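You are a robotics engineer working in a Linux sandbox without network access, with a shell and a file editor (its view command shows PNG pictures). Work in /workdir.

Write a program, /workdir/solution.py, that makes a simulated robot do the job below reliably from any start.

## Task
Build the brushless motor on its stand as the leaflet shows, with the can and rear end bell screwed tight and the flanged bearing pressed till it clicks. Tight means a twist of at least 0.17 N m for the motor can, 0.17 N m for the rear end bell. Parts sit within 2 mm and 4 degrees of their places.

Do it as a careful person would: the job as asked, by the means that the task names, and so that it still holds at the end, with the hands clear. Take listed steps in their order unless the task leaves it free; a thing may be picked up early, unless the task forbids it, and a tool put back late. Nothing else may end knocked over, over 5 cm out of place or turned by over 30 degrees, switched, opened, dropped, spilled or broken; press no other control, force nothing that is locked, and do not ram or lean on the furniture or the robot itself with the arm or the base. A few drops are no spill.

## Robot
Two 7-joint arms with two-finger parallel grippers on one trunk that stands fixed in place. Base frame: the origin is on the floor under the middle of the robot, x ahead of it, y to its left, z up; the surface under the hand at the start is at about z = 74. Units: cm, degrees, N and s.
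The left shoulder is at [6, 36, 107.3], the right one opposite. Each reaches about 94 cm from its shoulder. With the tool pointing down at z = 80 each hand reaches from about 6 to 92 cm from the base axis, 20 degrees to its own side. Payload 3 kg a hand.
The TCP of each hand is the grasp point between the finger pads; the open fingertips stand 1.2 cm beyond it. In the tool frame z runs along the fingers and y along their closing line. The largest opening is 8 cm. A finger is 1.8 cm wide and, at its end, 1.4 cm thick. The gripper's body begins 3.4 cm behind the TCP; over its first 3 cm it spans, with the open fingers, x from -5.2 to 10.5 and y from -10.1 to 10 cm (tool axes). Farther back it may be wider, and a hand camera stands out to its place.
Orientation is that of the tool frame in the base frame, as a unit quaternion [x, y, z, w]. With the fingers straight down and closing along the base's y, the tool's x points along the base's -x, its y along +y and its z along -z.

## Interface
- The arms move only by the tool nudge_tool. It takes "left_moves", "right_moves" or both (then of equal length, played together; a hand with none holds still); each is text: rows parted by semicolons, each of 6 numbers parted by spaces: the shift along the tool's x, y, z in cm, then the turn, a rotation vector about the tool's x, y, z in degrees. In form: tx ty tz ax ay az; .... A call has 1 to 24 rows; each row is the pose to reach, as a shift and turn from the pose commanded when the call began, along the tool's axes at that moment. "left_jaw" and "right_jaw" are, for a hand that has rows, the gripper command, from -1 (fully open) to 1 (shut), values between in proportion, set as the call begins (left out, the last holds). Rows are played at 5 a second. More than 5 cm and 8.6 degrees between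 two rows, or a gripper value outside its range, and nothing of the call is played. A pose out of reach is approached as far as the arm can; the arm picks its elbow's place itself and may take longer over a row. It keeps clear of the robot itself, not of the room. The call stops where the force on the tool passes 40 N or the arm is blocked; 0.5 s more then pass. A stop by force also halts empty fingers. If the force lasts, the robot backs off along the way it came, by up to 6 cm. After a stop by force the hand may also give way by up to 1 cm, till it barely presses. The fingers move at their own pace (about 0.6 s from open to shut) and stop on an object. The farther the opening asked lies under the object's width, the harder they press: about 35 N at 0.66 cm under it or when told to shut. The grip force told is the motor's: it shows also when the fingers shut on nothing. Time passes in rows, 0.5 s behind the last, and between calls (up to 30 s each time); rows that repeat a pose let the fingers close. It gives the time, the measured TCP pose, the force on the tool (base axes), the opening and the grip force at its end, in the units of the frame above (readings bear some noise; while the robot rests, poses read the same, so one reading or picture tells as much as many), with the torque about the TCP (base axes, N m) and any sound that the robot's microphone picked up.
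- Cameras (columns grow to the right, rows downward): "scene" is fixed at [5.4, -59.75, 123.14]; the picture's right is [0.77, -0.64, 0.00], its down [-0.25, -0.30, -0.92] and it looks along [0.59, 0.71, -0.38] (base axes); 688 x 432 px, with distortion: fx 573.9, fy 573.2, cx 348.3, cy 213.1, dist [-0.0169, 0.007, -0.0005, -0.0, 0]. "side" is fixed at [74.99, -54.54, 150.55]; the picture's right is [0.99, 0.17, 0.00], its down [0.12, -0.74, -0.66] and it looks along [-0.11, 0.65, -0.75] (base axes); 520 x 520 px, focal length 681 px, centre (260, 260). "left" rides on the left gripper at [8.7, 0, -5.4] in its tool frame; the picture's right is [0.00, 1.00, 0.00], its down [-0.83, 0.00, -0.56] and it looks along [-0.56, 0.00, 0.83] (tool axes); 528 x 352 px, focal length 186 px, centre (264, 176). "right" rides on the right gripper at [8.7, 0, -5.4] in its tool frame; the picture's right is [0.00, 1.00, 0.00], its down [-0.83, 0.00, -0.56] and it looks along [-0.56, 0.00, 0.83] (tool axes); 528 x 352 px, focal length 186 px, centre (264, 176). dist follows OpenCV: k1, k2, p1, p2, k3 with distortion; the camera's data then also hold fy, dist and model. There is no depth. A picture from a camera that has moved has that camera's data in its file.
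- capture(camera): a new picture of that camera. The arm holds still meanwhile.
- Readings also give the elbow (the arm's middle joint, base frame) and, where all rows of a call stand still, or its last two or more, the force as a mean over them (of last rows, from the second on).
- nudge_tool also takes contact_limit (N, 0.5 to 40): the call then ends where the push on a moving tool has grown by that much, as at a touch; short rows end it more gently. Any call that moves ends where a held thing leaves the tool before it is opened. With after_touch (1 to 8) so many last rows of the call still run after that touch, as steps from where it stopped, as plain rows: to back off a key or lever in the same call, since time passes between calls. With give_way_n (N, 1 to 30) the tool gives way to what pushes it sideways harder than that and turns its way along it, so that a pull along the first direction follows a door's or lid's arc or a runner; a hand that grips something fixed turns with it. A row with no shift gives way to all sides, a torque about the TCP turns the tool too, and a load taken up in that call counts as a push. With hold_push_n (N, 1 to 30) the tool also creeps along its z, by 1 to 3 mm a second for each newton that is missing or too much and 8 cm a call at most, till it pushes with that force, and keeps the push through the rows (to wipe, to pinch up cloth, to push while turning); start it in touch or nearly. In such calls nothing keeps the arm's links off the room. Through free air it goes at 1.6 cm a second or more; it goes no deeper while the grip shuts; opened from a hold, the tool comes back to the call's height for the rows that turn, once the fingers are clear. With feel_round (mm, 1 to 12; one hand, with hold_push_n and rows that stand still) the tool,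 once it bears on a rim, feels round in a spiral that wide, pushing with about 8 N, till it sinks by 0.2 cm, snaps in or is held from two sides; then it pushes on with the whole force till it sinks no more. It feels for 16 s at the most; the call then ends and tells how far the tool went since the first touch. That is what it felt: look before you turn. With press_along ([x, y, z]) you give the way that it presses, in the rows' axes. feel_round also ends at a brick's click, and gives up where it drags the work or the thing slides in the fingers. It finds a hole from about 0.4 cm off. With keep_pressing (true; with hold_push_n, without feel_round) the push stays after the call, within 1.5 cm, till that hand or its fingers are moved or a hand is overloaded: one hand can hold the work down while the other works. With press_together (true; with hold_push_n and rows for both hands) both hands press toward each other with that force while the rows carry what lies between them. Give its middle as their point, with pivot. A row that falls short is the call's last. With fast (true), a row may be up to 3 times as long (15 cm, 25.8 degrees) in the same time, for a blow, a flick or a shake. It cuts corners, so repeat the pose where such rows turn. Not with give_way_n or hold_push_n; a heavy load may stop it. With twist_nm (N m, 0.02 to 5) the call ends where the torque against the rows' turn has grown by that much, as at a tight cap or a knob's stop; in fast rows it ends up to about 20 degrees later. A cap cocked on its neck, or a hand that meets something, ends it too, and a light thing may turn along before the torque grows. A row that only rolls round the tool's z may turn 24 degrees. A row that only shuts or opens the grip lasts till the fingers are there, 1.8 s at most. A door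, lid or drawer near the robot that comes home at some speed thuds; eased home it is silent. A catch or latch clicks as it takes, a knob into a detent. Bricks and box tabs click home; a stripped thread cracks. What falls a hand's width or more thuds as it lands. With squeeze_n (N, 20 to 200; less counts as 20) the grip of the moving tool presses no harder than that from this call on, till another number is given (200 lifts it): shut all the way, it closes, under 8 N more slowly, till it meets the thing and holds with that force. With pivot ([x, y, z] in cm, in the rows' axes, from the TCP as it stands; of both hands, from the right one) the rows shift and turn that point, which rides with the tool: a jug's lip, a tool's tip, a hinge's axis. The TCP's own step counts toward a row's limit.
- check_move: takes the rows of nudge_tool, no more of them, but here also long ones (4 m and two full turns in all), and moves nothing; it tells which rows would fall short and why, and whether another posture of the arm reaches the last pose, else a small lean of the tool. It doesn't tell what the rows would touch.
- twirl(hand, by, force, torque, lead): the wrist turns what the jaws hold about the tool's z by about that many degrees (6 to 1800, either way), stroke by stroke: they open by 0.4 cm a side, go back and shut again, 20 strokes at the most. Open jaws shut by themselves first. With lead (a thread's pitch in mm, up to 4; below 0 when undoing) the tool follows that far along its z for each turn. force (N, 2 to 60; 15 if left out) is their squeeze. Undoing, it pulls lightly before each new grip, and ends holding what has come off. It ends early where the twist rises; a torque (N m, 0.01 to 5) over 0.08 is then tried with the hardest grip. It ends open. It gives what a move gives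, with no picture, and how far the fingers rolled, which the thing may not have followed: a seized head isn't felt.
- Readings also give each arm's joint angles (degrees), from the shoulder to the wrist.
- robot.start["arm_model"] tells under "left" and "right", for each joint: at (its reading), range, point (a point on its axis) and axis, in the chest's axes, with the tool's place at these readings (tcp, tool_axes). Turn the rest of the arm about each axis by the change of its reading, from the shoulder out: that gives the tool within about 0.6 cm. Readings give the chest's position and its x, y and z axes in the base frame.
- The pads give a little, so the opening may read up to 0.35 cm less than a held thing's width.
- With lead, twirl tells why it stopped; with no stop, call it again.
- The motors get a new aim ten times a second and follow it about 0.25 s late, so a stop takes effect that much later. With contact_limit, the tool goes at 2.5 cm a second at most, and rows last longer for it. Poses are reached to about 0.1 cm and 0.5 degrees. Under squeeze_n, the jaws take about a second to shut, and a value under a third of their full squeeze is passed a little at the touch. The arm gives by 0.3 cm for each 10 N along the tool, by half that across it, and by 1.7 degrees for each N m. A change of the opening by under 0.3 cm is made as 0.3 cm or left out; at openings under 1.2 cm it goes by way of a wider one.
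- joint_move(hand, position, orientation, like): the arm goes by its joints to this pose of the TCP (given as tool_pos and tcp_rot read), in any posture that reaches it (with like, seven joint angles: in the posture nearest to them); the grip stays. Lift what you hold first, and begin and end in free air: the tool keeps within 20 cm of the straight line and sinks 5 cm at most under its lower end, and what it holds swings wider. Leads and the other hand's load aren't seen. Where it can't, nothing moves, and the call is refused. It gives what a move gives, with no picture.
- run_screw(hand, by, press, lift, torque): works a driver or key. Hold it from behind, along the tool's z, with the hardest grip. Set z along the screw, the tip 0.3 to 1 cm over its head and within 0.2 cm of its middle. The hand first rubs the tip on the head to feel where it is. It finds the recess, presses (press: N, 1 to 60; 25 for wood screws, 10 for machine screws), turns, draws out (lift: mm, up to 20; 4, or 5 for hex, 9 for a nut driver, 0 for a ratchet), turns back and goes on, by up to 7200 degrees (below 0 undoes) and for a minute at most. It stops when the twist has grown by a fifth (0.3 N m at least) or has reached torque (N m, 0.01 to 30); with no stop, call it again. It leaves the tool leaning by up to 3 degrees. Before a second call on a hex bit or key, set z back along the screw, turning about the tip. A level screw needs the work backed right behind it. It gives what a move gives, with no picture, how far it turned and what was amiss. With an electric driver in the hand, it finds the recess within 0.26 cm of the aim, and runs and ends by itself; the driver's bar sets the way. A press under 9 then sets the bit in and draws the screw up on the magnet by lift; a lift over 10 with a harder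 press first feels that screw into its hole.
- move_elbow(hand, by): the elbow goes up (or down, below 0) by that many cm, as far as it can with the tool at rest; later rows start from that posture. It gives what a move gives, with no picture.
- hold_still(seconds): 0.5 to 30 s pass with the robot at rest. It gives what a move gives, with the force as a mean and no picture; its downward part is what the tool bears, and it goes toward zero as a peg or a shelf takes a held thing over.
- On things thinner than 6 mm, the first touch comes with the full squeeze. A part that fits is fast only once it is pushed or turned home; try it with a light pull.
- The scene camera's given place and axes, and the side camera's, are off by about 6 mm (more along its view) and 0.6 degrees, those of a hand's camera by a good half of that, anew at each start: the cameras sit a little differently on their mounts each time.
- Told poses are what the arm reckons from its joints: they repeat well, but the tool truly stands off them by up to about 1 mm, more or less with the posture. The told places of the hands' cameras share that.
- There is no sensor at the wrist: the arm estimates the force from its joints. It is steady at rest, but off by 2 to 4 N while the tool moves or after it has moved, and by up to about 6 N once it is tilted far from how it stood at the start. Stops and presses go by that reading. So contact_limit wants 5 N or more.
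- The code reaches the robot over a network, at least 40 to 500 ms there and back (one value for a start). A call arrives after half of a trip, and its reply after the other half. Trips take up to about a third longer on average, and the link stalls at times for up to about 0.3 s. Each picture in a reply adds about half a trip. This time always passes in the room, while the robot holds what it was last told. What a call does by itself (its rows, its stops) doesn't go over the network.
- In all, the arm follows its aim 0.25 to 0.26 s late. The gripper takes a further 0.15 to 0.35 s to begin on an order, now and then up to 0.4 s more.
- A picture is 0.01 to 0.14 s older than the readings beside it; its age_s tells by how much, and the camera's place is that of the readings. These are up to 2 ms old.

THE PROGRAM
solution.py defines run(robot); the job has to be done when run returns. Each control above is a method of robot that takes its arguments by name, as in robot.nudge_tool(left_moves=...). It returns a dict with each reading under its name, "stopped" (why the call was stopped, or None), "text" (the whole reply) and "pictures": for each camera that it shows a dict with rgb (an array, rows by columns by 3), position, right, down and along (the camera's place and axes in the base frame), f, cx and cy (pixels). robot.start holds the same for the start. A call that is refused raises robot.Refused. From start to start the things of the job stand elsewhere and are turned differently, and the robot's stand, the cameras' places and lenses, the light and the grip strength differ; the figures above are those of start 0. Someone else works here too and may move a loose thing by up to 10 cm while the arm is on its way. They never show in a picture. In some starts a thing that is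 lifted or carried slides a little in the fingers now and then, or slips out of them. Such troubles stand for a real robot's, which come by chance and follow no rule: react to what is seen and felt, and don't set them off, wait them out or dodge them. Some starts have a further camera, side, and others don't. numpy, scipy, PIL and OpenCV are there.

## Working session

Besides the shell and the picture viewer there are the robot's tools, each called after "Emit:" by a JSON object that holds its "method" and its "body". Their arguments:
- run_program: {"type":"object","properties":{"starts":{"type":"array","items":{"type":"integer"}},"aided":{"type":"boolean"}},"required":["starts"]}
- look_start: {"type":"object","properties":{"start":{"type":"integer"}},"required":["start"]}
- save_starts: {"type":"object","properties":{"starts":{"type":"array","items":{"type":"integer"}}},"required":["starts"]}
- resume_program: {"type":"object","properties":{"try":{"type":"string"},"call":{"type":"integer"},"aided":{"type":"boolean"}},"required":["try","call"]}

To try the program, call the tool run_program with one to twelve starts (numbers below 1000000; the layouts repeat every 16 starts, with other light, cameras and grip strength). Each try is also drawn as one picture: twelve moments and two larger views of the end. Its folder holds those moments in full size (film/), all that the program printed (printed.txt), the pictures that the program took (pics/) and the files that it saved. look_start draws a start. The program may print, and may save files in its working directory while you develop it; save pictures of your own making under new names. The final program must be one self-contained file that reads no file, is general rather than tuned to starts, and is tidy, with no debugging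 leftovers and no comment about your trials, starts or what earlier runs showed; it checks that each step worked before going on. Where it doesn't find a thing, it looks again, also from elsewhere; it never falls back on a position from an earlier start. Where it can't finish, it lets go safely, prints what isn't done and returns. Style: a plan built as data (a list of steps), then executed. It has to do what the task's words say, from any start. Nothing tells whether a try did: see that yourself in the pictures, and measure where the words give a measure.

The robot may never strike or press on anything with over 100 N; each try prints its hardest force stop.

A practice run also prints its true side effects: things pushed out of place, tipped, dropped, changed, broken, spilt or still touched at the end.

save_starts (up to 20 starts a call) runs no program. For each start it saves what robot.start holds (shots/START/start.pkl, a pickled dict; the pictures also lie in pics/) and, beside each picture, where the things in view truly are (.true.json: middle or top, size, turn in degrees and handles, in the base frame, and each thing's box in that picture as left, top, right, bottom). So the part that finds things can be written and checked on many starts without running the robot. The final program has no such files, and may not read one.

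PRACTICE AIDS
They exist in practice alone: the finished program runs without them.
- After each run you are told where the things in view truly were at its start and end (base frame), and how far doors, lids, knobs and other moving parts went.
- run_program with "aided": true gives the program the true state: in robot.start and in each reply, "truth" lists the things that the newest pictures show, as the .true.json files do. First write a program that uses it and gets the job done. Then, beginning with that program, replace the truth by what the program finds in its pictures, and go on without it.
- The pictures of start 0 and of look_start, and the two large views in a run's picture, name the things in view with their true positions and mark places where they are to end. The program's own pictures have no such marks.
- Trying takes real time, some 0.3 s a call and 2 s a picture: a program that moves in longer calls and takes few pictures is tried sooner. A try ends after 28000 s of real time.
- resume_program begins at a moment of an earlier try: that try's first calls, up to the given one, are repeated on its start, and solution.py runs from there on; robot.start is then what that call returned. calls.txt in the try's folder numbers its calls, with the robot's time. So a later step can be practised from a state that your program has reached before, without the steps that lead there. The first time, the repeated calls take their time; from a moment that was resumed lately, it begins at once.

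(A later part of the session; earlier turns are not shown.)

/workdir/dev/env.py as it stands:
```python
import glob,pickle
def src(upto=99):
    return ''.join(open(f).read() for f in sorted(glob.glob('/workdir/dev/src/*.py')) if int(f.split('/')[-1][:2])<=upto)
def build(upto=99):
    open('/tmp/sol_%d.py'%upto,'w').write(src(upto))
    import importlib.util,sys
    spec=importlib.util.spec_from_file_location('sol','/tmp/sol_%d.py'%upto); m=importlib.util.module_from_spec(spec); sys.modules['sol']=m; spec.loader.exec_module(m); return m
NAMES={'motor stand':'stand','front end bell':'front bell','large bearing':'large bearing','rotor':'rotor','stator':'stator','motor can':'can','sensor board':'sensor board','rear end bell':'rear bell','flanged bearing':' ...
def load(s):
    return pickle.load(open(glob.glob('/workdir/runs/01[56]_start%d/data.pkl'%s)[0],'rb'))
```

```bash
cd /workdir; cat dev/src/40_arm.py dev/src/50_plan.py
```

```text
# ---------------------------------------------------------------- the arms

DOWN = np.diag([-1.0, 1.0, -1.0])
WIDEST = 8.0


class Trouble(Exception):
    """Something did not go as planned; the step is worth another attempt."""


def tool_pose(position, yaw=0, lean=(0, 0, 0)):
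    return frame(position, turn(lean) @ spun(yaw) @ DOWN)


def attitude(poses):
    """The lean (a rotation vector) and the yaw of tool poses."""
    lean = swing(-UP, poses[..., :3, 2])
    return lean, heading(-(turn(-lean) @ poses[..., :3, :3])[..., 0])


def drawn_back(tools, distance):
    return tools @ frame((0, 0, -distance))


class Joints:
    """An arm's joints, to tell beforehand how easily it reaches a pose."""
    moving = [0, 1, 3, 4, 5, 6]
    limits = np.array([(-150, 150), (-90, 92), (-90, 90), (46, 166), (-125, 125), (12, 168), (-197, 107)])
    easy = np.array([(-120, 120), (-70, 70), (-90, 90), (75, 150), (-80, 80), (35, 140), (-170, 80)])

    def __init__(self, start, name):
        model = start["arm_model"][name]
        chest = frame(start["chest position"], np.transpose(start["chest axes"]))
        self.at = np.array(model["at"])
        self.axes, self.points = unit(np.array(model["axis"])) @ chest[:3, :3].T, placed(chest, np.array(model["point"]))
        self.home = chest @ frame(model["tcp"], np.transpose(model["tool_axes"]))
        self.shoulder = self.points[1]
        self.roll_sense, self.middle_roll = np.sign(self.axes[6, 2]), np.mean(model["range"][6])
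        self.middle_yaw = (attitude(self.home)[1] - self.bearing(self.home)
                           + self.roll_sense * (self.middle_roll - self.at[6]))

    def bearing(self, tools):
        return heading(tools[..., :3, 3] - self.shoulder)

    def spare_yaw(self, tools):
        """How far the tools are yawed from the middle of the wrist's range."""
        return wrapped(attitude(tools)[1] - self.bearing(tools) - self.middle_yaw)

    def yaw(self, tools):
        """Their yaws, counted so that the wrist can turn evenly from one to another."""
        return self.bearing(tools) + self.middle_yaw + self.spare_yaw(tools)

    def forward(self, angles):
        pose, axes, points = frame(np.zeros((len(angles), 3))), [], []
        for axis, point, change in zip(self.axes, self.points, (angles - self.at).T):
            axes.append(pose[:, :3, :3] @ axis)
            points.append(placed(pose, point[None])[:, 0])
            rotation = turn(np.outer(change, axis))
            pose = pose @ frame(point - rotation @ point, rotation)
        pose, axes = pose @ self.home, np.stack(axes, 1)
        sweep = np.radians(np.cross(axes, pose[:, None, :3, 3] - np.stack(points, 1)))
        return pose, np.swapaxes(np.concatenate([sweep, axes], 2), 1, 2)

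    def strain(self, tools):
        """0 for a tool pose that is easy to reach, more near a joint's end, infinite beyond."""
        angles = np.tile([0.0, 25, 0, 100, 0, 55, 0], (len(tools), 1))
        angles[:, 0] = np.sign(self.axes[0, 2]) * self.bearing(tools)
        angles[:, 6] = self.middle_roll + self.roll_sense * self.spare_yaw(tools)
        for _ in range(16):
            pose, slopes = self.forward(angles)
            miss = np.c_[tools[:, :3, 3] - pose[:, :3, 3], turn_of(tools[:, :3, :3] @ np.swapaxes(pose[:, :3, :3], 1, 2))]
            slopes = slopes[:, :, self.moving]
            across = np.swapaxes(slopes, 1, 2)
            step = np.linalg.solve(across @ slopes + 0.002 * np.eye(6), across @ miss[..., None])[..., 0]
            angles[:, self.moving] += step / np.maximum(np.abs(step).max(1, keepdims=True) / 20, 1)
        over = ((angles - np.clip(angles, *self.easy.T))[..., None] / (self.limits - self.easy + 1e-9)).max(2)
        return np.where((np.abs(miss).max(1) < 0.3) & (over.max(1) < 1), (over ** 2).sum(1), np.inf)


class Arm:
    """One arm with its gripper and its camera."""

    def __init__(self, robot, name):
        self.robot, self.name = robot, name
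        self.side = 1 if name == "left" else -1
        self.joints, self.camera = Joints(robot.start, name), Camera()
        self.rest = tool_pose((40, 40 * self.side, 104))
        self.offsets = []
        self.load = self.hold = None
        self.heard = ""
        self._read(robot.start)

    def _read(self, reply):
        def value(key):
            return np.array(reply[f"{self.name}_{key}"], float)
        self.reading = frame(value("tool_pos"), Rotation.from_quat(value("tcp_rot")).as_matrix())
        self.force, self.moment, self.width = value("ft_force"), value("moment"), float(value("gripper_width"))
        self.heard += "".join(line for line in reply["text"].splitlines() if line.startswith("heard"))
        if self.load:
            self.load.pose = self.pose @ self.hold

    @property
    def pose(self):
        """The tool's pose, reckoned like the places of its camera."""
        return shifted(self.reading, np.median(self.offsets[-7:], 0) if self.offsets else 0)

    def look(self):
        view = View(self.robot.capture(camera=self.name)["pictures"][self.name], self.camera, self.width)
        self.offsets.append(view.tool[:3, 3] - self.reading[:3, 3])
        return view

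    def play(self, poses, jaw=None, **options):
        """Run through poses; gives why the arm stopped, or None."""
        if jaw is not None:
            options[f"{self.name}_jaw"] = jaw
        for rows in np.array_split(poses, -(-len(poses) // 24)):
            text = "; ".join(" ".join(f"{value:.3f}" for value in twist_between(self.pose, row)) for row in rows)
            reply = self.robot.nudge_tool(**{f"{self.name}_moves": text}, **options)
            self._read(reply)
            if self.load and ("left the tool" in reply["text"] or self.width < 0.5 * PARTS[self.load.name].width):
                raise Trouble(f"the {self.load.name} slipped out of the fingers")
            if reply["stopped"]:
                return reply["stopped"]
        return None

    def line(self, start, end, pace=3.0):
        """Poses from one pose to another, short enough to be rows."""
        ends = np.array([start, end])
        ends = np.c_[ends[:, :3, 3], attitude(ends)[0], self.joints.yaw(ends)]
        change = ends[1] - ends[0]
        count = 1 + int(max(np.linalg.norm(change[:3]) / pace, (np.linalg.norm(change[3:6]) + abs(change[6])) / 7.5))
        steps = np.linspace(*ends, count + 1)[1:]
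        return tool_pose(steps[:, :3], steps[:, 6], steps[:, 3:6])

    def follow(self, poses, opening=None):
        """Go through free air."""
        stopped = self.play(np.r_[poses, poses[-1:]], None if opening is None else 1 - 2 * opening / WIDEST)
        miss = twist_between(self.pose, poses[-1])
        if stopped or np.abs(miss[:3]).max() > 1 or np.abs(miss[3:]).max() > 5:
            raise Trouble(f"the {self.name} arm did not get where it was going")

    def move(self, goal, pace=3.0):
        self.follow(self.line(self.pose, goal, pace))

    def settle(self, goal):
        """Come exactly to a pose close by."""
        for _ in range(3):
            miss = twist_between(self.pose, goal)
            if np.linalg.norm(miss[:3]) < 0.035 and np.linalg.norm(miss[3:]) < 0.5:
                break
            self.move(goal, 1)

    def feel(self, goal, limit=6, pace=0.25):
        """Go slowly toward a pose; whether something was touched on the way."""
        return bool(self.play(self.line(self.pose, goal, pace), contact_limit=limit))

    def shut(self, squeeze):
        self.play(self.pose[None], 1, squeeze_n=squeeze)

    def open(self, opening):
        self.load = None
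        self.play(self.pose[None], 1 - 2 * opening / WIDEST)


# ---------------------------------------------------------------- choosing moves

HOVER = 6.0
STROKE = 192


@dataclass
class Move:
    """A way to take a thing somewhere.  The grasp is the tool's pose in the thing's frame."""
    arm: Arm
    grasp: np.ndarray
    goal: np.ndarray


def clearance(tools, opening, obstacles, load=None):
    """How far the hand, and the points of its load, stay from the obstacles at each tool pose.
    The table and the board count as farther, since the fingertips have to go near them."""
    hand, least = hand_shape(round(opening, 1)), np.full(len(tools), 2.0)
    if not len(tools):
        return least
    to_tool = np.linalg.inv(tools)

    def gaps(shape, points):
        return shape.gap(points.reshape(-1, 3)).reshape(len(points), -1).min(1)

    for body in obstacles:
        to_body = inverse(body.pose) @ tools
        if body.shape.extent > 10:
            least = np.minimum(least, gaps(body.shape, placed(to_body, hand.hull)) + 0.2 * (body.name != "leaflet"))
        else:
            near = np.flatnonzero(gaps(hand, placed(to_tool, body.centre[None])) < body.shape.extent + least)
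            if len(near):
                least[near] = np.minimum(least[near], gaps(hand, placed(to_tool[near] @ body.pose, body.shape.hull)))
        if load is not None:
            least = np.minimum(least, gaps(body.shape, placed(to_body, load)))
    return least


def rate(arm, tools, opening, obstacles):
    """The cost of coming to each tool pose along the fingers; infinite where it cannot be done."""
    lean = angle_between(tools[:, :3, 2], -UP)
    cost = np.where(lean < 63, 0.5 * (lean / 45) ** 2, np.inf)
    for back in (0, HOVER):
        open_to = np.flatnonzero(cost < np.inf)
        if len(open_to):
            cost[open_to] += 0.5 * arm.joints.strain(drawn_back(tools[open_to], back))
    for back in (0, 0.4 * HOVER, HOVER):
        open_to = np.flatnonzero(cost < np.inf)
        room = clearance(drawn_back(tools[open_to], back), opening, obstacles)
        cost[open_to] += np.where(room > 0.25, 0.4 * np.maximum(1.5 - room, 0) ** 2, np.inf)
    return cost


def route(arm, goal, opening, obstacles, haven):
    """The lowest clear way to a pose: up, across and down, if need be by way of a haven."""
    load = placed(arm.hold, arm.load.shape.hull) if arm.load else None
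    start, top = arm.pose, max(arm.pose[2, 3], goal[2, 3])
    wanted = min(1.2, clearance(np.array([start, goal]), opening, obstacles, load).min() - 0.15)

    def at_height(pose, height):
        return shifted(pose, max(height - pose[2, 3], 0) * UP)

    ways = [[at_height(start, height), at_height(goal, height)] for height in np.arange(top, max(top, 97) + 1, 3)]
    for height in (92, 97):
        middle = frame((*haven[:2], height))
        turning = [middle @ frame(rotation=pose[:3, :3]) for pose in (start, tool_pose(haven), goal)]
        ways += [[at_height(start, height), *stops, at_height(goal, height)] for stops in (turning[1:2], turning)]
    for way in ways:
        legs = [(first, second) for first, second in itertools.pairwise([start, *way, goal])
                if not np.allclose(first, second)]
        fine = np.concatenate([arm.line(*leg, 1.0) for leg in legs] + [goal[None]])
        if clearance(fine, opening, obstacles, load).min() > wanted and np.isfinite(arm.joints.strain(fine[2::2])).all():
            return np.concatenate([arm.line(*leg) for leg in legs] + [goal[None]])
    raise Trouble(f"the {arm.name} arm has no clear way")


def grasps(name):
    """Ways to hold a thing with the fingers closing across its axis: (pitch, cost, grasp)."""
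    part = PARTS[name]
    for pitch in np.arange(-135, 136, 15) if name in LONG else np.arange(-30, 31, 15):
        end_on = abs(pitch) <= 30
        height = part.grip + 0.9 * np.sin(np.radians(abs(pitch))) if end_on else part.waist
        for back in (0, 0.12, 0.24) if end_on else (0, 0.4, 0.8):
            yield pitch, back * (4 if end_on else 1), drawn_back(frame(height * UP, turn(pitch * Y) @ DOWN), back)


def spins(body):
    """Turns about a thing's axis from which it can be held; among them those that keep the fingers level."""
    angles = np.arange(0, 360, 180) if body.name == "stand" else heading(body.pose[2, :3]) + np.arange(0, 360, 10)
    ends = [0, 180] if body.name in REVERSIBLE else [0]
    return np.concatenate([frame(rotation=spun(angles) @ turn(end * X)) for end in ends])


def best_move(arms, scene, name, goals, goal_costs, pitches, keyed=False):
    """The cheapest way to pick a thing up and bring it to one of the goals, and its cost.
    Unless it is keyed, it may arrive turned any way about its axis."""
    body, opening = scene.things[name], PARTS[name].opening
    turns, picks = spins(body), []
    ways = [way for way in grasps(name) if abs(way[0]) in pitches]
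    tools = np.concatenate([body.pose @ turns @ grasp for _, _, grasp in ways])
    askew = np.degrees(np.arcsin(np.abs(tools[:, 2, 1]).clip(0, 1)))
    for arm in arms:
        costs = rate(arm, tools, opening, scene.bodies()) + (askew / 30) ** 2 + 0.3 * (not arm_at_work(arm))
        picks += [(cost + ways[number // len(turns)][1], arm, number) for number, cost in enumerate(costs) if cost < np.inf]
    best, best_cost, rated = None, np.inf, {}
    for cost, arm, number in sorted(picks, key=lambda pick: pick[0]):
        if cost + goal_costs.min() >= best_cost:
            break
        way, spin = divmod(number, len(turns))
        grasp = turns[spin] @ ways[way][2]
        key = (arm, number if keyed else way)
        places = goals @ (grasp if keyed else ways[way][2])
        if key not in rated:
            rated[key] = goal_costs + rate(arm, places, opening, scene.bodies(name))
        totals = cost + rated[key] + 0.002 * np.abs(arm.joints.yaw(places) - arm.joints.yaw(tools[number]))
        if totals.min() < best_cost:
            best, best_cost = Move(arm, grasp, places[totals.argmin()] @ inverse(grasp)), totals.min()
    return best, best_cost


def arm_at_work(arm):
    return np.linalg.norm(arm.pose[:3, 3] - arm.rest[:3, 3]) > 3


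def stroke_start(arm, position):
    """The tool pose from which the wrist has a whole stroke ahead."""
    return tool_pose(position, arm.joints.bearing(frame(position)) + arm.joints.middle_yaw + STROKE / 2)


def screwing_cost(arm, scene, stand):
    """The cost for an arm of working over a stand at this place."""
    starts = [stroke_start(arm, stand + height * UP) for height in (PARTS["can"].seat + PARTS["can"].grip, 11)]
    tools = np.concatenate([start @ frame(rotation=spun(np.linspace(0, STROKE, 9))) for start in starts])
    return rate(arm, tools, PARTS["can"].opening, [body for body in scene.bodies() if body.shape.extent > 10]).max()


def seat_move(arms, scene, name):
    """How to bring a part straight from where it is to its place in the motor."""
    stand, keyed = scene.things["stand"], name in KEYED
    yaws = heading(stand.pose[:3, 0]) + np.arange(0, 360, 180 if keyed else 10)
    goals = frame(stand.centre + PARTS[name].seat * UP, spun(yaws))
    pitches = (0, 45, 60) if name == "rotor" else (0,)
    return best_move(arms, scene, name, goals, np.zeros(len(goals)), pitches, keyed)[0]


def free_spots(scene, name, count=12):
    """Places on the board with room for a thing and a hand, and how crowded or far off each is."""
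    spots = placed(scene.board.pose, grid(np.linspace(-10, 10, 6), np.linspace(-17, 17, 9), [0]))
    radius = SHAPES[name].radius
    room = np.min([body.gap(spots + 0.5 * UP) for body in scene.bodies(name) if body not in (scene.table, scene.board)], 0)
    costs = (0.08 * np.maximum(radius + 6 - room, 0) ** 2 + 0.01 * np.linalg.norm(spots - scene.things[name].centre, axis=1)
             + 0.01 * np.maximum(16 - np.linalg.norm(spots - scene.things["stand"].centre, axis=1), 0) ** 2)
    best = [number for number in np.argsort(costs) if room[number] > SHAPES[name].extent + 0.5][:count]
    return spots[best], costs[best]


def spot_move(arms, workers, scene, name):
    """How to stand a part upright where an arm that works on the motor can take it from above;
    failing that, how to lay it where it can be stood up next."""
    shape, part, others = SHAPES[name], PARTS[name], scene.bodies(name)
    spots, costs = free_spots(scene, name)
    if not len(spots):
        return None
    yaws = spun(np.arange(0, 360, 20))

    def outlook(rotations, height, takers, next_grasps):
        goals = frame(spots[:, None] + height * UP, rotations).reshape(-1, 4, 4)
        ahead = np.min([rate(arm, goals @ grasp, part.opening, others) for arm in takers for grasp in next_grasps], 0)
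        return goals, ahead.reshape(len(spots), -1)

    goals, ahead = outlook(yaws, -shape.bottom, workers, [frame(part.grip * UP, DOWN)])
    move, cost = best_move(arms, scene, name, goals, np.repeat(costs + ahead.min(1), len(yaws)), range(61))
    if cost > 4 and name in LONG:
        slants = [frame(part.waist * UP, spun(spin) @ turn(pitch * Y) @ DOWN) for spin, pitch in ((0, 45), (180, -45))]
        goals, ahead = outlook(yaws @ turn(-90 * Y), shape.radius, arms, slants)
        goals = np.r_[goals, goals @ frame(rotation=spun(180))]
        other, other_cost = best_move(arms, scene, name, goals, np.tile((costs[:, None] + ahead).ravel(), 2), range(45, 136))
        if other_cost + 1 < cost:
            return other
    return move


def stand_move(arms, scene):
    """How to shift the stand by as little as lets an arm work over it."""
    stand = scene.things["stand"]
    shifts = np.concatenate([distance * spun(np.arange(0, 360, 30))[:, :, 0] for distance in (3, 4.4, 8)])
    goals = shifted(stand.pose, shifts)
    others = [body for body in scene.bodies("stand") if body not in (scene.table, scene.board)]
    costs = np.array([min(screwing_cost(arm, scene, goal[:3, 3]) for arm in arms)
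                      if min(body.gap(placed(goal, stand.shape.hull)).min() for body in others) > 0.7
                      and scene.board.gap(goal[None, :3, 3] * (1, 1, 0) + (BOARD_LEVEL - 1.5) * UP)[0] < -1.4
                      else np.inf for goal in goals])
    costs += 3 * (np.linalg.norm(shifts, axis=1) > 5)
    return best_move(arms, scene, "stand", goals, costs, range(31), keyed=True)[0]
```

```bash
cd /workdir; cat dev/src/35_search.py; cat dev/t12.py; cat dev/all12.sh
```

```text
# ---------------------------------------------------------------- finding things

class Evidence:
    """What some views say for each material, where nothing known is in the way."""
    coarse = 4

    def __init__(self, views):
        self.views = views
        self.likeness = [view.likeness() for view in views]
        columns, rows = (np.arange(0, size, self.coarse) + self.coarse / 2 for size in views[0].size)
        self.pixels, self.rows = grid(rows, columns)[:, ::-1], len(rows)
        self.clear_to = [self._map(view.cast(self.pixels, [view.pads, view.fingers])[0]) for view in views]
        self.random = np.random.default_rng(0)
        self.xs, self.ys = (np.arange(low, high, 0.4) for low, high in WORK_AREA)

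    def _map(self, values):
        return cv2.erode(np.float32(values).reshape(self.rows, -1), np.ones((2, 2)))

    def explain(self, *bodies):
        """Take the pixels of known bodies out of the count."""
        for view, clear_to in zip(self.views, self.clear_to):
            clear_to *= self._map(view.cast(self.pixels, bodies)[0] == FAR)

    def screen(self, body):
        """Take what lies behind a body out of the count."""
        for view, clear_to in zip(self.views, self.clear_to):
            np.minimum(clear_to, self._map(view.cast(self.pixels, [body])[0]), out=clear_to)

    def confine(self, sides):
        """Take the pixels that look past the sides of the table out of the count."""
        for view, clear_to in zip(self.views, self.clear_to):
            ground = view.ground(self.pixels, TABLE_LEVEL)[:, :2]
            clear_to *= self._map((ground @ sides[:, :2].T + sides[:, 2]).max(1) < -0.7)

    def table_sides(self):
        bare = cv2.erode(np.uint8(self.share("table", TABLE_LEVEL, 0.8) > 0.6), np.ones((5, 5)))
        return ConvexHull(grid(self.xs, self.ys)[bare.ravel() > 0]).equations - (0, 0, 0.8)

    def sample(self, number, points, *paints):
        """Where one view sees these points, and how well they match each of the paints there."""
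        view = self.views[number]
        pixels, depth = view.project(points)
        column, row = np.moveaxis(np.clip(pixels.round(), 0, view.size - 1).astype(int), -1, 0)
        clear_to = self.clear_to[number][row // self.coarse, column // self.coarse]
        seen = np.float32(view.within(pixels) & (depth > 2) & (depth < clear_to))
        return seen, *(self.likeness[number][paint, row, column] * seen for paint in paints)

    def share(self, material, height, size):
        """A map of how much of a material the views see round each place on a level."""
        cells = grid(self.xs, self.ys, [height])
        seen, match = np.sum([self.sample(number, cells, MATERIALS.index(material))
                              for number in range(len(self.views))], 0).reshape(2, len(self.xs), -1)
        return cv2.GaussianBlur(match, (0, 0), size / 0.4) / (cv2.GaussianBlur(seen, (0, 0), size / 0.4) + 0.3)

    def spots(self, materials, height, size, count):
        """The places on a level where all of these materials show best."""
        share = np.prod([self.share(material, height, size) for material in materials], 0)
        peaks = np.argwhere((share == cv2.dilate(share, np.ones((7, 7)))) & (share > 0.08 ** len(materials)))
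        peaks = peaks[np.argsort(-share[tuple(peaks.T)])[:count]]
        return np.c_[self.xs[peaks[:, 0]], self.ys[peaks[:, 1]], np.full(len(peaks), height)]

    def score(self, pattern, poses, halo=0):
        """For each pose, how much of the pattern looks right, less what looks like the bare
        work top, and less what looks the same a halo's width beyond its outline."""
        skin, normals, paint = pattern
        points, normals = placed(poses, skin), normals @ np.swapaxes(poses[:, :3, :3], 1, 2)
        total = np.zeros(len(poses))
        for number, view in enumerate(self.views):
            sight = unit(view.eye - points)
            facing = (sight * normals).sum(-1)
            _, match, bare = self.sample(number, points, paint, MATERIALS.index("other"))
            total += ((match - bare * (1 - match)) * np.maximum(facing, 0)).mean(1)
            if halo:
                beyond = points + halo * unit(normals - facing[..., None] * sight)
                total -= 0.5 * (self.sample(number, beyond, paint)[1] * (np.abs(facing) < 0.35)).mean(1)
        return total

    def climb(self, pattern, pose, spread, halo=0, count=48, rounds=7):
        """The best score and pose near a guess, by sampling ever closer round the best."""
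        mean, spread = np.zeros(6), np.array(spread, float)
        for _ in range(rounds):
            twists = mean + spread * self.random.normal(size=(count, 6))
            twists[0] = mean
            poses = frame(pose[:3, 3] + twists[:, :3], turn(twists[:, 3:]) @ pose[:3, :3])
            scores = self.score(pattern, poses, halo)
            best = np.argsort(-scores)[:count // 6]
            mean, spread = twists[best].mean(0), 0.5 * (spread + twists[best].std(0))
        return scores[best[0]], poses[best[0]]


def pattern_of(shape, count=200):
    some = np.random.default_rng(0).permutation(len(shape.skin))[:count]
    return shape.skin[some], shape.normals[some], shape.paint[some]


def flat_pattern(**patches):
    points = np.concatenate(list(patches.values()))
    paint = np.repeat([MATERIALS.index(name) for name in patches], [len(patch) for patch in patches.values()])
    return points, np.tile(UP, (len(points), 1)), paint


def best_of(found, least):
    score, pose = max(found, key=lambda pair: pair[0], default=(0, None))
    return pose if score > least else None


def find_board(views):
    evidence, shape = Evidence(views), SHAPES["board"]
    pattern = flat_pattern(board=shape.skin[shape.paint == MATERIALS.index("board")][::3])
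    pose = best_of((evidence.climb(pattern, frame(spot, spun(yaw)), (3, 3, 0, 0, 0, 15), rounds=12)
                    for spot in evidence.spots(["board"], BOARD_LEVEL, 9, 2) for yaw in (0, 90)), 0.15)
    return None if pose is None else Body("board", shape, pose)


def find_leaflet(evidence, board):
    """The leaflet is paper that leans back from a strip of bare table beyond the board."""
    lean = frame(rotation=turn(LEAFLET_LEAN * Y))
    pattern = flat_pattern(
        paper=placed(lean, grid([0], np.arange(-20.5, 21), [0.5, 1.5, 3])),
        table=np.r_[grid([-0.5, -1.5], np.arange(-22.5, 23), [0]), grid([0.5, 1.5, 3], [-23, -22, 22, 23], [0])])
    guesses = board.centre * (1, 1, 0) + grid([18, 24], [-12, 0, 12], [TABLE_LEVEL])
    pose = best_of((evidence.climb(pattern, frame(guess), (3, 6, 0, 0, 0, 4), 0, 90, 10) for guess in guesses), 0.2)
    return None if pose is None else Body("leaflet", SHAPES["leaflet"], pose @ lean)


def resting_poses(name):
    """Ways in which a thing can rest: its rotations, and the height of its middle."""
    shape = SHAPES[name]
    ways = [(spun(np.arange(0, 180, 15) if name in KEYED else [0]), 0.2 - shape.bottom)]
    if name in LONG:
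        ways.append((spun(np.arange(0, 360, 20)) @ turn(90 * Y), shape.radius - 0.3))
    return ways


def guises(name, pose):
    """A pose, and those that colours alone hardly tell from it."""
    ends = [0] if name in ("stand", *REVERSIBLE) else [0, 180]
    spins = [0, 45, 90, 135] if name in KEYED else [0]
    return [pose @ frame(rotation=turn(end * X) @ spun(spin)) for end in ends for spin in spins]


def refine(views, body, others, doubt=0.3, reaches=(4, 3, 2, 1.5)):
    """Fit a resting body to the pictures.  One that is nearly upright is taken to be so,
    and one that is nearly level with the table, the board or a peg to stand on it."""
    fit(views, [([body], [doubt] * 3 + [8] * 3)], others, reaches=reaches)
    upright = UP * np.sign(body.axis[2])
    if angle_between(body.axis, upright) < 3 + 20 / body.shape.extent ** 2:
        body.pose = frame(body.centre, turn(swing(body.axis, upright)) @ body.pose[:3, :3])
        levels = np.array([TABLE_LEVEL, BOARD_LEVEL, BOARD_LEVEL + PEGS.get(body.name, (0,))[0]])
        drop = min(body.foot - levels, key=abs)
        standing = abs(drop) < 0.3
        body.pose = shifted(body.pose, -drop * standing * UP)
        fit(views, [([body], [0.3, 0.3, 0.025 if standing else 0.2, 0.01, 0.01, 4])], others, reaches=(3, 2, 1.5))


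def could_rest(body, others, slack):
    """Whether a body is neither in the air nor sunk into something."""
    hull = placed(body.pose, body.shape.hull)
    gap = min(other.gap(hull).min() for other in others)
    return -slack < gap < 0.9 + slack


def find(evidence, name, others):
    """Search the views for a thing; None unless its colours and its edges are both there."""
    shape, pattern = SHAPES[name], pattern_of(SHAPES[name])
    halo, tilt = 0.3 + 0.15 * shape.radius, 1 if name == "stand" else 8
    guesses = []
    for rotations, height in resting_poses(name):
        for spot in evidence.spots(MARKS[name], BOARD_LEVEL + height, 0.6 * shape.radius, 7):
            poses = frame(spot, rotations)
            guesses.append(poses[evidence.score(pattern, poses, halo).argmax()])
    spread = (0.4 + 0.15 * shape.radius,) * 2 + (0.35, tilt, tilt, 10)
    climbed = [evidence.climb(pattern, guess, spread, halo) for guess in guesses]
    climbed = [(score, pose) for score, pose in climbed if could_rest(Body(name, shape, pose), others, 1.0)]
    climbed.sort(key=lambda pair: -pair[0])
    found = []
    for score, pose in climbed[:3]:
        if score < 0.6 * climbed[0][0]:
            break
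        views = [view for view in evidence.views if view.within(view.project(pose[:3, 3])[0], -30)]
        for guise in guises(name, pose) if views else ():
            body = Body(name, shape, guise)
            refine(views, body, others)
            share, length = agreement(views, body, others)
            if share > LEAST_AGREEMENT and length > 15 and could_rest(body, others, 0.5):
                likely = 0.3 if body.axis[2] < -0.7 and name not in REVERSIBLE else 1
                found.append((likely * score * length * (share - LEAST_AGREEMENT) ** 3, body))
    return best_of(found, 0)
from env import *
S=build(59); globals().update({k:v for k,v in vars(S).items() if k[:2]!="__"})
import sys,time
np.set_printoptions(precision=1,suppress=True,linewidth=200)
class R: pass
def mk(s):
    d=load(s); r=R(); r.start=d['start']; arms=[Arm(r,'left'),Arm(r,'right')]
    for a in arms: a.reading=a.rest
    P,C=pickle.load(open('/tmp/found%d.pkl'%s,'rb')); sc=Scene()
    sc.board=Body('board',SHAPES['board'],P['board']); sc.leaflet=Body('leaflet',SHAPES['leaflet'],P['leaflet'])
    for n in MARKS: sc.enter(Body(n,SHAPES[n],P[n]))
    return arms,sc
def desc(m,sc,n):
    a=sc.things[n].pose@m.grasp; b=m.goal@m.grasp
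    return '%s pitch %.0f pick lean %.0f yaw %.0f -> %s lean %.0f yaw %.0f axis z %.1f'%(m.arm.name,angle_between(m.grasp[:3,2],-UP),angle_between(a[:3,2],-UP),m.arm.joints.yaw(a),m.goal[:3,3],angle_between(b[:3,2],-UP),m.arm.joints.yaw(b),m.goal[2,2])
if __name__=='__main__':
  for s in map(int,sys.argv[1:]):
    arms,sc=mk(s); t=time.time()
    cs=[screwing_cost(a,sc,sc.things['stand'].centre) for a in arms]; print('==',s,'stand',sc.things['stand'].centre,np.array(cs))
    if min(cs)>1:
        m=stand_move(arms,sc); print('  stand',m and desc(m,sc,'stand'))
        if m: sc.things['stand'].pose=m.goal
    W=[a for a in arms if screwing_cost(a,sc,sc.things['stand'].centre)<np.inf]
    for n in list(PARTS)[1:]:
        for k in range(3):
            m=seat_move(arms,sc,n)
            if m: break
            m2=spot_move(arms,W,sc,n); print('  ',n,sc.things[n].centre,sc.things[n].axis,'STAGE',m2 and desc(m2,sc,n))
            if not m2: break
            sc.things[n].pose=m2.goal
        if not m: print('  ',n,'NO PLAN'); del sc.things[n]; continue
        if angle_between((sc.things[n].pose@m.grasp)[:3,2],-UP)>2: print('  ',n,desc(m,sc,n))
        sc.things[n].pose=m.goal; sc.built.append(n)
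    print('   t %.1f'%(time.time()-t),flush=True)
export OMP_NUM_THREADS=1 OPENBLAS_NUM_THREADS=1; (python t12.py 0 1 2 3 4 5 6 7 > /tmp/o1 2>&1 & sleep 1; python t12.py 8 9 10 11 12 13 14 15 > /tmp/o2 2>&1; wait); cat /tmp/o1 /tmp/o2
```

View /workdir/start0/pics/000_side.png

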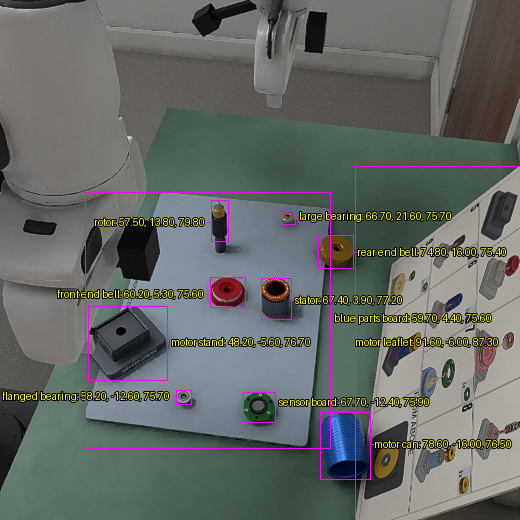

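```bash
cd /workdir; cat dev/lib0.py; for f in e9 e10 e11 e12 e13; do echo "#### $f"; cat dev/$f.py; done | head -300; ls runs
```

```text
import numpy as np, cv2, pickle, time
from scipy.spatial.transform import Rotation as Rot

DOWN = np.array([[-1.,0,0],[0,1,0],[0,0,-1]])
def Rz(a): return Rot.from_euler('z',a,degrees=True).as_matrix()
def Ry(a): return Rot.from_euler('y',a,degrees=True).as_matrix()
def Rx(a): return Rot.from_euler('x',a,degrees=True).as_matrix()

class Arm:
    def __init__(s, robot, name):
        s.r=robot; s.n=name; s.take(robot.start); s.sync()
    def take(s, rep):
        s.rep=rep
        s.p=np.array(rep[s.n+'_tool_pos'],float); s.R=Rot.from_quat(rep[s.n+'_tcp_rot']).as_matrix()
        s.f=np.array(rep[s.n+'_ft_force']); s.m=np.array(rep[s.n+'_moment']); s.w=rep[s.n+'_gripper_width']
    def sync(s): s.cp=s.p.copy(); s.cR=s.R.copy()
    def rows(s, poses):
        out=[]
        for p,R in poses:
            t=s.cR.T@(p-s.cp); a=Rot.from_matrix(s.cR.T@R).as_rotvec(degrees=True)
            out.append(' '.join('%.4f'%v for v in (*t,*a)))
        return '; '.join(out)
    def call(s, poses, jaw=None, **kw):
        kw[s.n+'_moves']=s.rows(poses)
        if jaw is not None: kw[s.n+'_jaw']=jaw
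        rep=s.r.nudge_tool(**kw); s.take(rep)
        if rep['stopped']: s.sync()
        else:
            s.cp,s.cR=np.array(poses[-1][0],float),poses[-1][1]
            if np.linalg.norm(s.cp-s.p)>1.0:
                print('SHORT',s.cp,s.p,extra(rep)); s.sync()
        if extra(rep): print('   >',extra(rep))
        return rep
    def go(s,p,R=None,step=4.0,turn=8.0,**kw):
        p=np.array(p,float); R=s.cR if R is None else R
        p0,R0=s.cp,s.cR
        rv=Rot.from_matrix(R0.T@R).as_rotvec()
        n=max(1,int(np.ceil(max(np.linalg.norm(p-p0)/step,np.degrees(np.linalg.norm(rv))/turn))))
        poses=[(p0+(p-p0)*i/n,R0@Rot.from_rotvec(rv*i/n).as_matrix()) for i in range(1,n+1)]
        for i in range(0,n,20):
            rep=s.call(poses[i:i+20],**kw)
            if rep['stopped']: break
        return rep
CAM=np.array([8.7,0,-5.4])
def truth(rep): return {t['name']:t for t in rep.get('truth',[])}

KNOWN=('time:','left_','right_','chest ','left joints allow','right joints allow')
def extra(rep): return ' | '.join(l for l in rep['text'].split('\n') if not l.startswith(KNOWN))
def lookat(A,target,dist,yaw=0,pitch=0,save=None):
    Rt=Rz(yaw)@Ry(-pitch)@DOWN
    along=Rt@np.array([-0.5634,0,0.8262])
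    A.go(np.array(target)-along*dist-Rt@CAM,Rt)
    return snap(A.r,A.n,save)
def snap(robot,cam,name=None):
    rep=robot.capture(camera=cam); pic=rep['pictures'][cam]
    if name:
        cv2.imwrite(name+'.png',pic['rgb'][:,:,::-1]); pickle.dump(rep,open(name+'.pkl','wb'))
    return rep
def jaw(w): return float(np.clip(1-w/4,-1,1))
def settle(A,p,R=None):
    p=np.array(p,float); A.go(p,R)
    for i in range(2):
        e=p-A.p
        if np.linalg.norm(e)<0.03: break
        A.call([(A.cp+e,A.cR)]*2)
def grip(A,j,n=1,**kw): return A.call([(A.cp,A.cR)]*n,jaw=j,**kw)
def show(A,tag,names=()):
    T=truth(A.rep)
    print(tag,'t',A.rep['time'],'p',A.p,'cmd',A.cp.round(2),'f',A.f,'m',A.m,'w',A.w,'gf',A.rep[A.n+'_grip_force'])
    for n in names:
        if n in T: print('      ',n,T[n]['centre'],T[n]['yaw'],T[n]['tilt'],T[n]['foot_top_z'])
_log=open('log.txt','w')
def print(*a): _log.write(' '.join(str(x) for x in a)+'\n'); _log.flush()
def extra(rep): return ' | '.join(l for l in rep['text'].split('\n') if not l.startswith(KNOWN)).replace('the commanded pose now lies on the row\'s line, as far along as the tool got','').replace('the force on the tool changed by as much as was asked','TOUCH')
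def yaw_of(R): return np.degrees(np.arctan2(-R[1,0],-R[0,0]))
def roll(A,by,dz=0,step=20,**kw):
    n=int(np.ceil(abs(by)/step)); p0,R0=A.cp,A.cR
    return A.call([(p0+np.array([0,0,dz*i/n]),R0@Rz(by*i/n)) for i in range(1,n+1)],**kw)
def tw(A,names):
    T=truth(A.rep)
    return ' '.join('%s %s %s/%s'%(n[:9],T[n]['yaw'],T[n]['foot_top_z'][0],T[n]['tilt']) for n in names if n in T)
def goy(A,p,yaw,lean=0):
    y0=getattr(A,'yaw',0)
    while abs(yaw-y0)>150:
        y0+=np.sign(yaw-y0)*90; A.go(A.cp,Rz(y0)@DOWN,turn=8)
    A.go(p,Rz(yaw)@Ry(lean)@DOWN); A.yaw=yaw
#### e9
def run(robot):
    L=Arm(robot,'left'); R=Arm(robot,'right')
    S=np.array([58.05,0.58,0])
    N=('flanged bearing','rotor','motor stand')
    grip(R,1,squeeze_n=20); settle(R,[S[0],S[1],88.4]); show(R,'above',N)
    for k in range(14):
        rep=R.go(R.cp-[0,0,0.1]); print(R.cp[2].round(2),R.p[2],R.f,tw(R,N))
        if 'click' in rep['text'] or R.f[2]>30: break
    for k in range(2):
        rep=R.go(R.cp-[0,0,0.1]); print(R.cp[2].round(2),R.p[2],R.f,tw(R,N))
    R.go(R.cp+[0,0,4],jaw=-1);  snap(robot,'right','i0'); show(R,'up',N)
    R.go([48,-12,95],DOWN); snap(robot,'right','i1'); snap(robot,'scene','i2')
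#### e10
def run(robot):
    L=Arm(robot,'left'); R=Arm(robot,'right')
    T=truth(robot.start); N=('motor stand',)
    R.go([45,-40,105])
    S=np.array(T['motor stand']['centre']); sy=T['motor stand']['yaw']
    L.go([S[0],S[1],92],Rz(sy)@DOWN,jaw=-1); L.go([S[0],S[1],84]); snap(robot,'left','s0')
    L.go([S[0],S[1],77.9],contact_limit=8); rep=robot.hold_still(seconds=1); L.take(rep); show(L,'at',N)
    grip(L,1,squeeze_n=70); show(L,'gripped',N)
    L.go(L.cp+[0,0,2]); rep=robot.hold_still(seconds=1); L.take(rep); show(L,'lifted',N); snap(robot,'left','s1')
    L.go([72,14,L.cp[2]],contact_limit=10); L.go(L.cp-[0,0,2.5],step=0.25,contact_limit=10); show(L,'down',N)
    grip(L,-1); L.go([72,14,92])
    C=np.array(T['stator']['centre'])
    L.go([C[0],C[1],92],DOWN)
    for k,(dx,dy,z) in enumerate(((7,0,80),(2,0,80),(2,5,80))):
        L.go([C[0]+dx,C[1]+dy,z+4]); L.go([C[0]+dx,C[1]+dy,z],contact_limit=8); snap(robot,'left','t%d'%k); L.go(L.cp+[0,0,4])
    L.go([60,30,100])
    for k,(yaw,p) in enumerate(((0,[55,-8,97]),(90,[55,-8,97]),(-60,[55,-8,97]))):
        R.go(p,Rz(yaw)@DOWN); snap(robot,'scene','h%d'%k); snap(robot,'side','g%d'%k); pickle.dump(R.rep,open('r%d.pkl'%k,'wb'))
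#### e11
def goy(A,p,yaw,lean=0):
    y0=getattr(A,'yaw',0)
    while abs(yaw-y0)>150:
        y0+=np.sign(yaw-y0)*90; A.go(A.cp,Rz(y0)@DOWN,turn=8)
    A.go(p,Rz(yaw)@Ry(lean)@DOWN); A.yaw=yaw
def run(robot):
    L=Arm(robot,'left'); R=Arm(robot,'right')
    T=truth(robot.start); out=[]
    def shot(A,tag):
        rep=robot.capture(camera=A.n)
        out.append(dict(tag=tag,hand=A.n,pic=rep['pictures'][A.n],truth=rep['truth'],read={k:v for k,v in A.rep.items() if k not in('pictures','truth','text')}))
    b=np.array(T['blue parts board']['centre'])
    L.go([40,40,105]); R.go([40,-40,105])
    for A,s in ((L,1),(R,-1)):
        goy(A,[50,s*15,104],0,20); shot(A,'over')
        goy(A,[b[0]-4,b[1]+s*11,92],0); shot(A,'A')
        goy(A,[b[0]+2,b[1]+s*18,92],s*85); shot(A,'D')
        goy(A,[b[0],b[1]+s*14,92],-s*90); shot(A,'B')
        goy(A,[b[0]+1,b[1]+s*11,92],-s*170); shot(A,'C')
        if CAL:
            c=T['large bearing' if s>0 else 'sensor board']['centre']
            A.go([c[0],c[1],92])
            for yaw in (-170,-85,0,85):
                goy(A,[c[0],c[1],83.5],s*yaw); shot(A,'cal')
            goy(A,[c[0],c[1],88],0,25); shot(A,'cal')
            goy(A,[c[0]+3,c[1],88],0,-20); shot(A,'cal')
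            goy(A,[c[0],c[1],92],0)
        goy(A,[40,s*40,105],0)
    pickle.dump(dict(start={k:v for k,v in robot.start.items() if k!='pictures'},views=out),open('data.pkl','wb'))
#### e12
def run(robot):
    L=Arm(robot,'left'); R=Arm(robot,'right'); A=R
    T=truth(robot.start); out=[]
    def shot(tag):
        rep=robot.capture(camera=A.n)
        out.append(dict(tag=tag,hand=A.n,pic=rep['pictures'][A.n],truth=rep['truth'],read={k:v for k,v in A.rep.items() if k not in('pictures','truth','text')}))
        pickle.dump(dict(views=out),open('data.pkl','wb'))
    L.go([40,40,105])
    S=np.array(T['motor stand']['centre'])*[1,1,0]; sy=T['motor stand']['yaw']-180
    def ring(tag,z):
        for yaw in (-60,30,120):
            goy(A,S+[0,0,z],yaw); shot(tag)
        goy(A,S+[0,0,z],0)
    def rel(n):
        t=truth(A.rep).get(n)
        return '' if t is None else '%s tilt %s'%((np.array(t['centre'])-S).round(2),t['tilt'])
    OFF=((.3,0),(0,.3),(-.2,0),(0,-.2),(.12,0),(0,.12))
    def probe(n,za,zf,offs=OFF,others=()):
        for o in offs:
            d=np.array([*o,0])
            settle(A,S+d+[0,0,za])
            rep=A.go(S+d+[0,0,max(zf-0.3,za-4.5)],step=0.25,contact_limit=6)
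            print(n,o,'above final by %.2f'%(A.p[2]-zf),'tcp',(A.p-S)[:2].round(2),'f',A.f,rel(n),[rel(k) for k in others])
            A.go([A.cp[0],A.cp[1],za],step=1)
    def pick(n,z,w,sq,yaw=0):
        B=np.array(T[n]['centre'])*[1,1,0]
        A.go([A.cp[0],A.cp[1],94]); goy(A,B+[0,0,94],yaw); grip(A,jaw(w))
        settle(A,B+[0,0,z]); shot(n+' at'); grip(A,1,squeeze_n=sq); shot(n+' held'); A.go(B+[0,0,94])
    def put(n,za,zf,w):
        settle(A,S+[0,0,za]); shot(n+' above')
        for k in range(3):
            rep=A.go(S+[0,0,max(zf-0.3,A.cp[2]-4.5)],step=0.25,contact_limit=6)
            if rep['stopped'] or A.cp[2]<zf: break
        print(n,'put: above final by %.2f'%(A.p[2]-zf),rel(n)); shot(n+' down')
    def leave(n,w,z):
        grip(A,jaw(w)); A.go(S+[0,0,z],jaw=jaw(w)); grip(A,-1); print(n,'left',rel(n)); ring(n+' ring',z)
    goy(A,S+[0,0,90],0); ring('stand ring',83)
    n='front end bell'; pick(n,76.6,6,30,T[n]['yaw']-180); goy(A,S+[0,0,94],sy); probe(n,81.0,79.87)
    for dy in (4,-7):
        goy(A,S+[0,0,81],sy+dy); A.go(S+[0,0,79.6],step=.25,contact_limit=6); print('yaw off',dy,A.p[2]-79.87,A.m); A.go(S+[0,0,81])
    goy(A,S+[0,0,81],sy); put(n,81,79.87,5.5); leave(n,5.5,84)
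    n='large bearing'; pick(n,76.9,4,20); A.go(S+[0,0,94]); probe(n,81.7,80.8); put(n,81.7,80.8,3.5); leave(n,3.5,84)
    n='rotor'; pick(n,82,4.5,30); A.go(S+[0,0,94]); probe(n,87.6,83.78,others=['large bearing']); put(n,87.6,83.78,3.5); leave(n,3.5,90)
    n='stator'; pick(n,79,6,30); A.go(S+[0,0,94]); A.go(S+[0,0,91.5]); probe(n,89.3,83.82,offs=OFF[:4],others=['rotor']); put(n,89.3,83.82,5.5); leave(n,5.5,90)
#### e13
def run(robot):
    A=Arm(robot,'right'); S=np.array([58.1,0.6,0]); n=NAME
    def rel(n):
        t=truth(A.rep).get(n)
        return '' if t is None else '%s tilt %s yaw %s'%((np.array(t['centre'])-S).round(2),t['tilt'],t['yaw'])
    R0=A.cR.copy()
    for o,dy,push,wide in TESTS:
        d=np.array([*o,0])
        settle(A,S+d+[0,0,ZA],Rz(dy)@R0)
        rep=A.go(S+d+[0,0,ZF-0.3],step=0.25,contact_limit=6); t=rep['time']
        print(n,o,dy,'touch: above final by %.2f'%(A.p[2]-ZF),'tcp',(A.p-S)[:2].round(2),rel(n))
        rep=A.call([(A.cp,A.cR)]*3,hold_push_n=push,feel_round=wide); A.sync()
        print('   felt: above final by %.2f'%(A.p[2]-ZF),'tcp',(A.p-S)[:2].round(2),'f',A.f,rel(n),'dt %.1f'%(rep['time']-t),rep['stopped'],[rel(k) for k in OTHERS])
        A.go([A.cp[0],A.cp[1],ZA],step=1)
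002_start0
003_start1
004_start1
005_start1
006_start1
007_start1
008_start1
009_start1
010_start1
011_start1
012_start1
013_start6
014_start10
015_start0
015_start1
015_start6
015_start9
016_start10
016_start11
016_start12
016_start13
016_start14
016_start15
016_start2
016_start3
016_start4
016_start5
016_start7
016_start8
017_start1
018_start1
019_start1
020_start1
```

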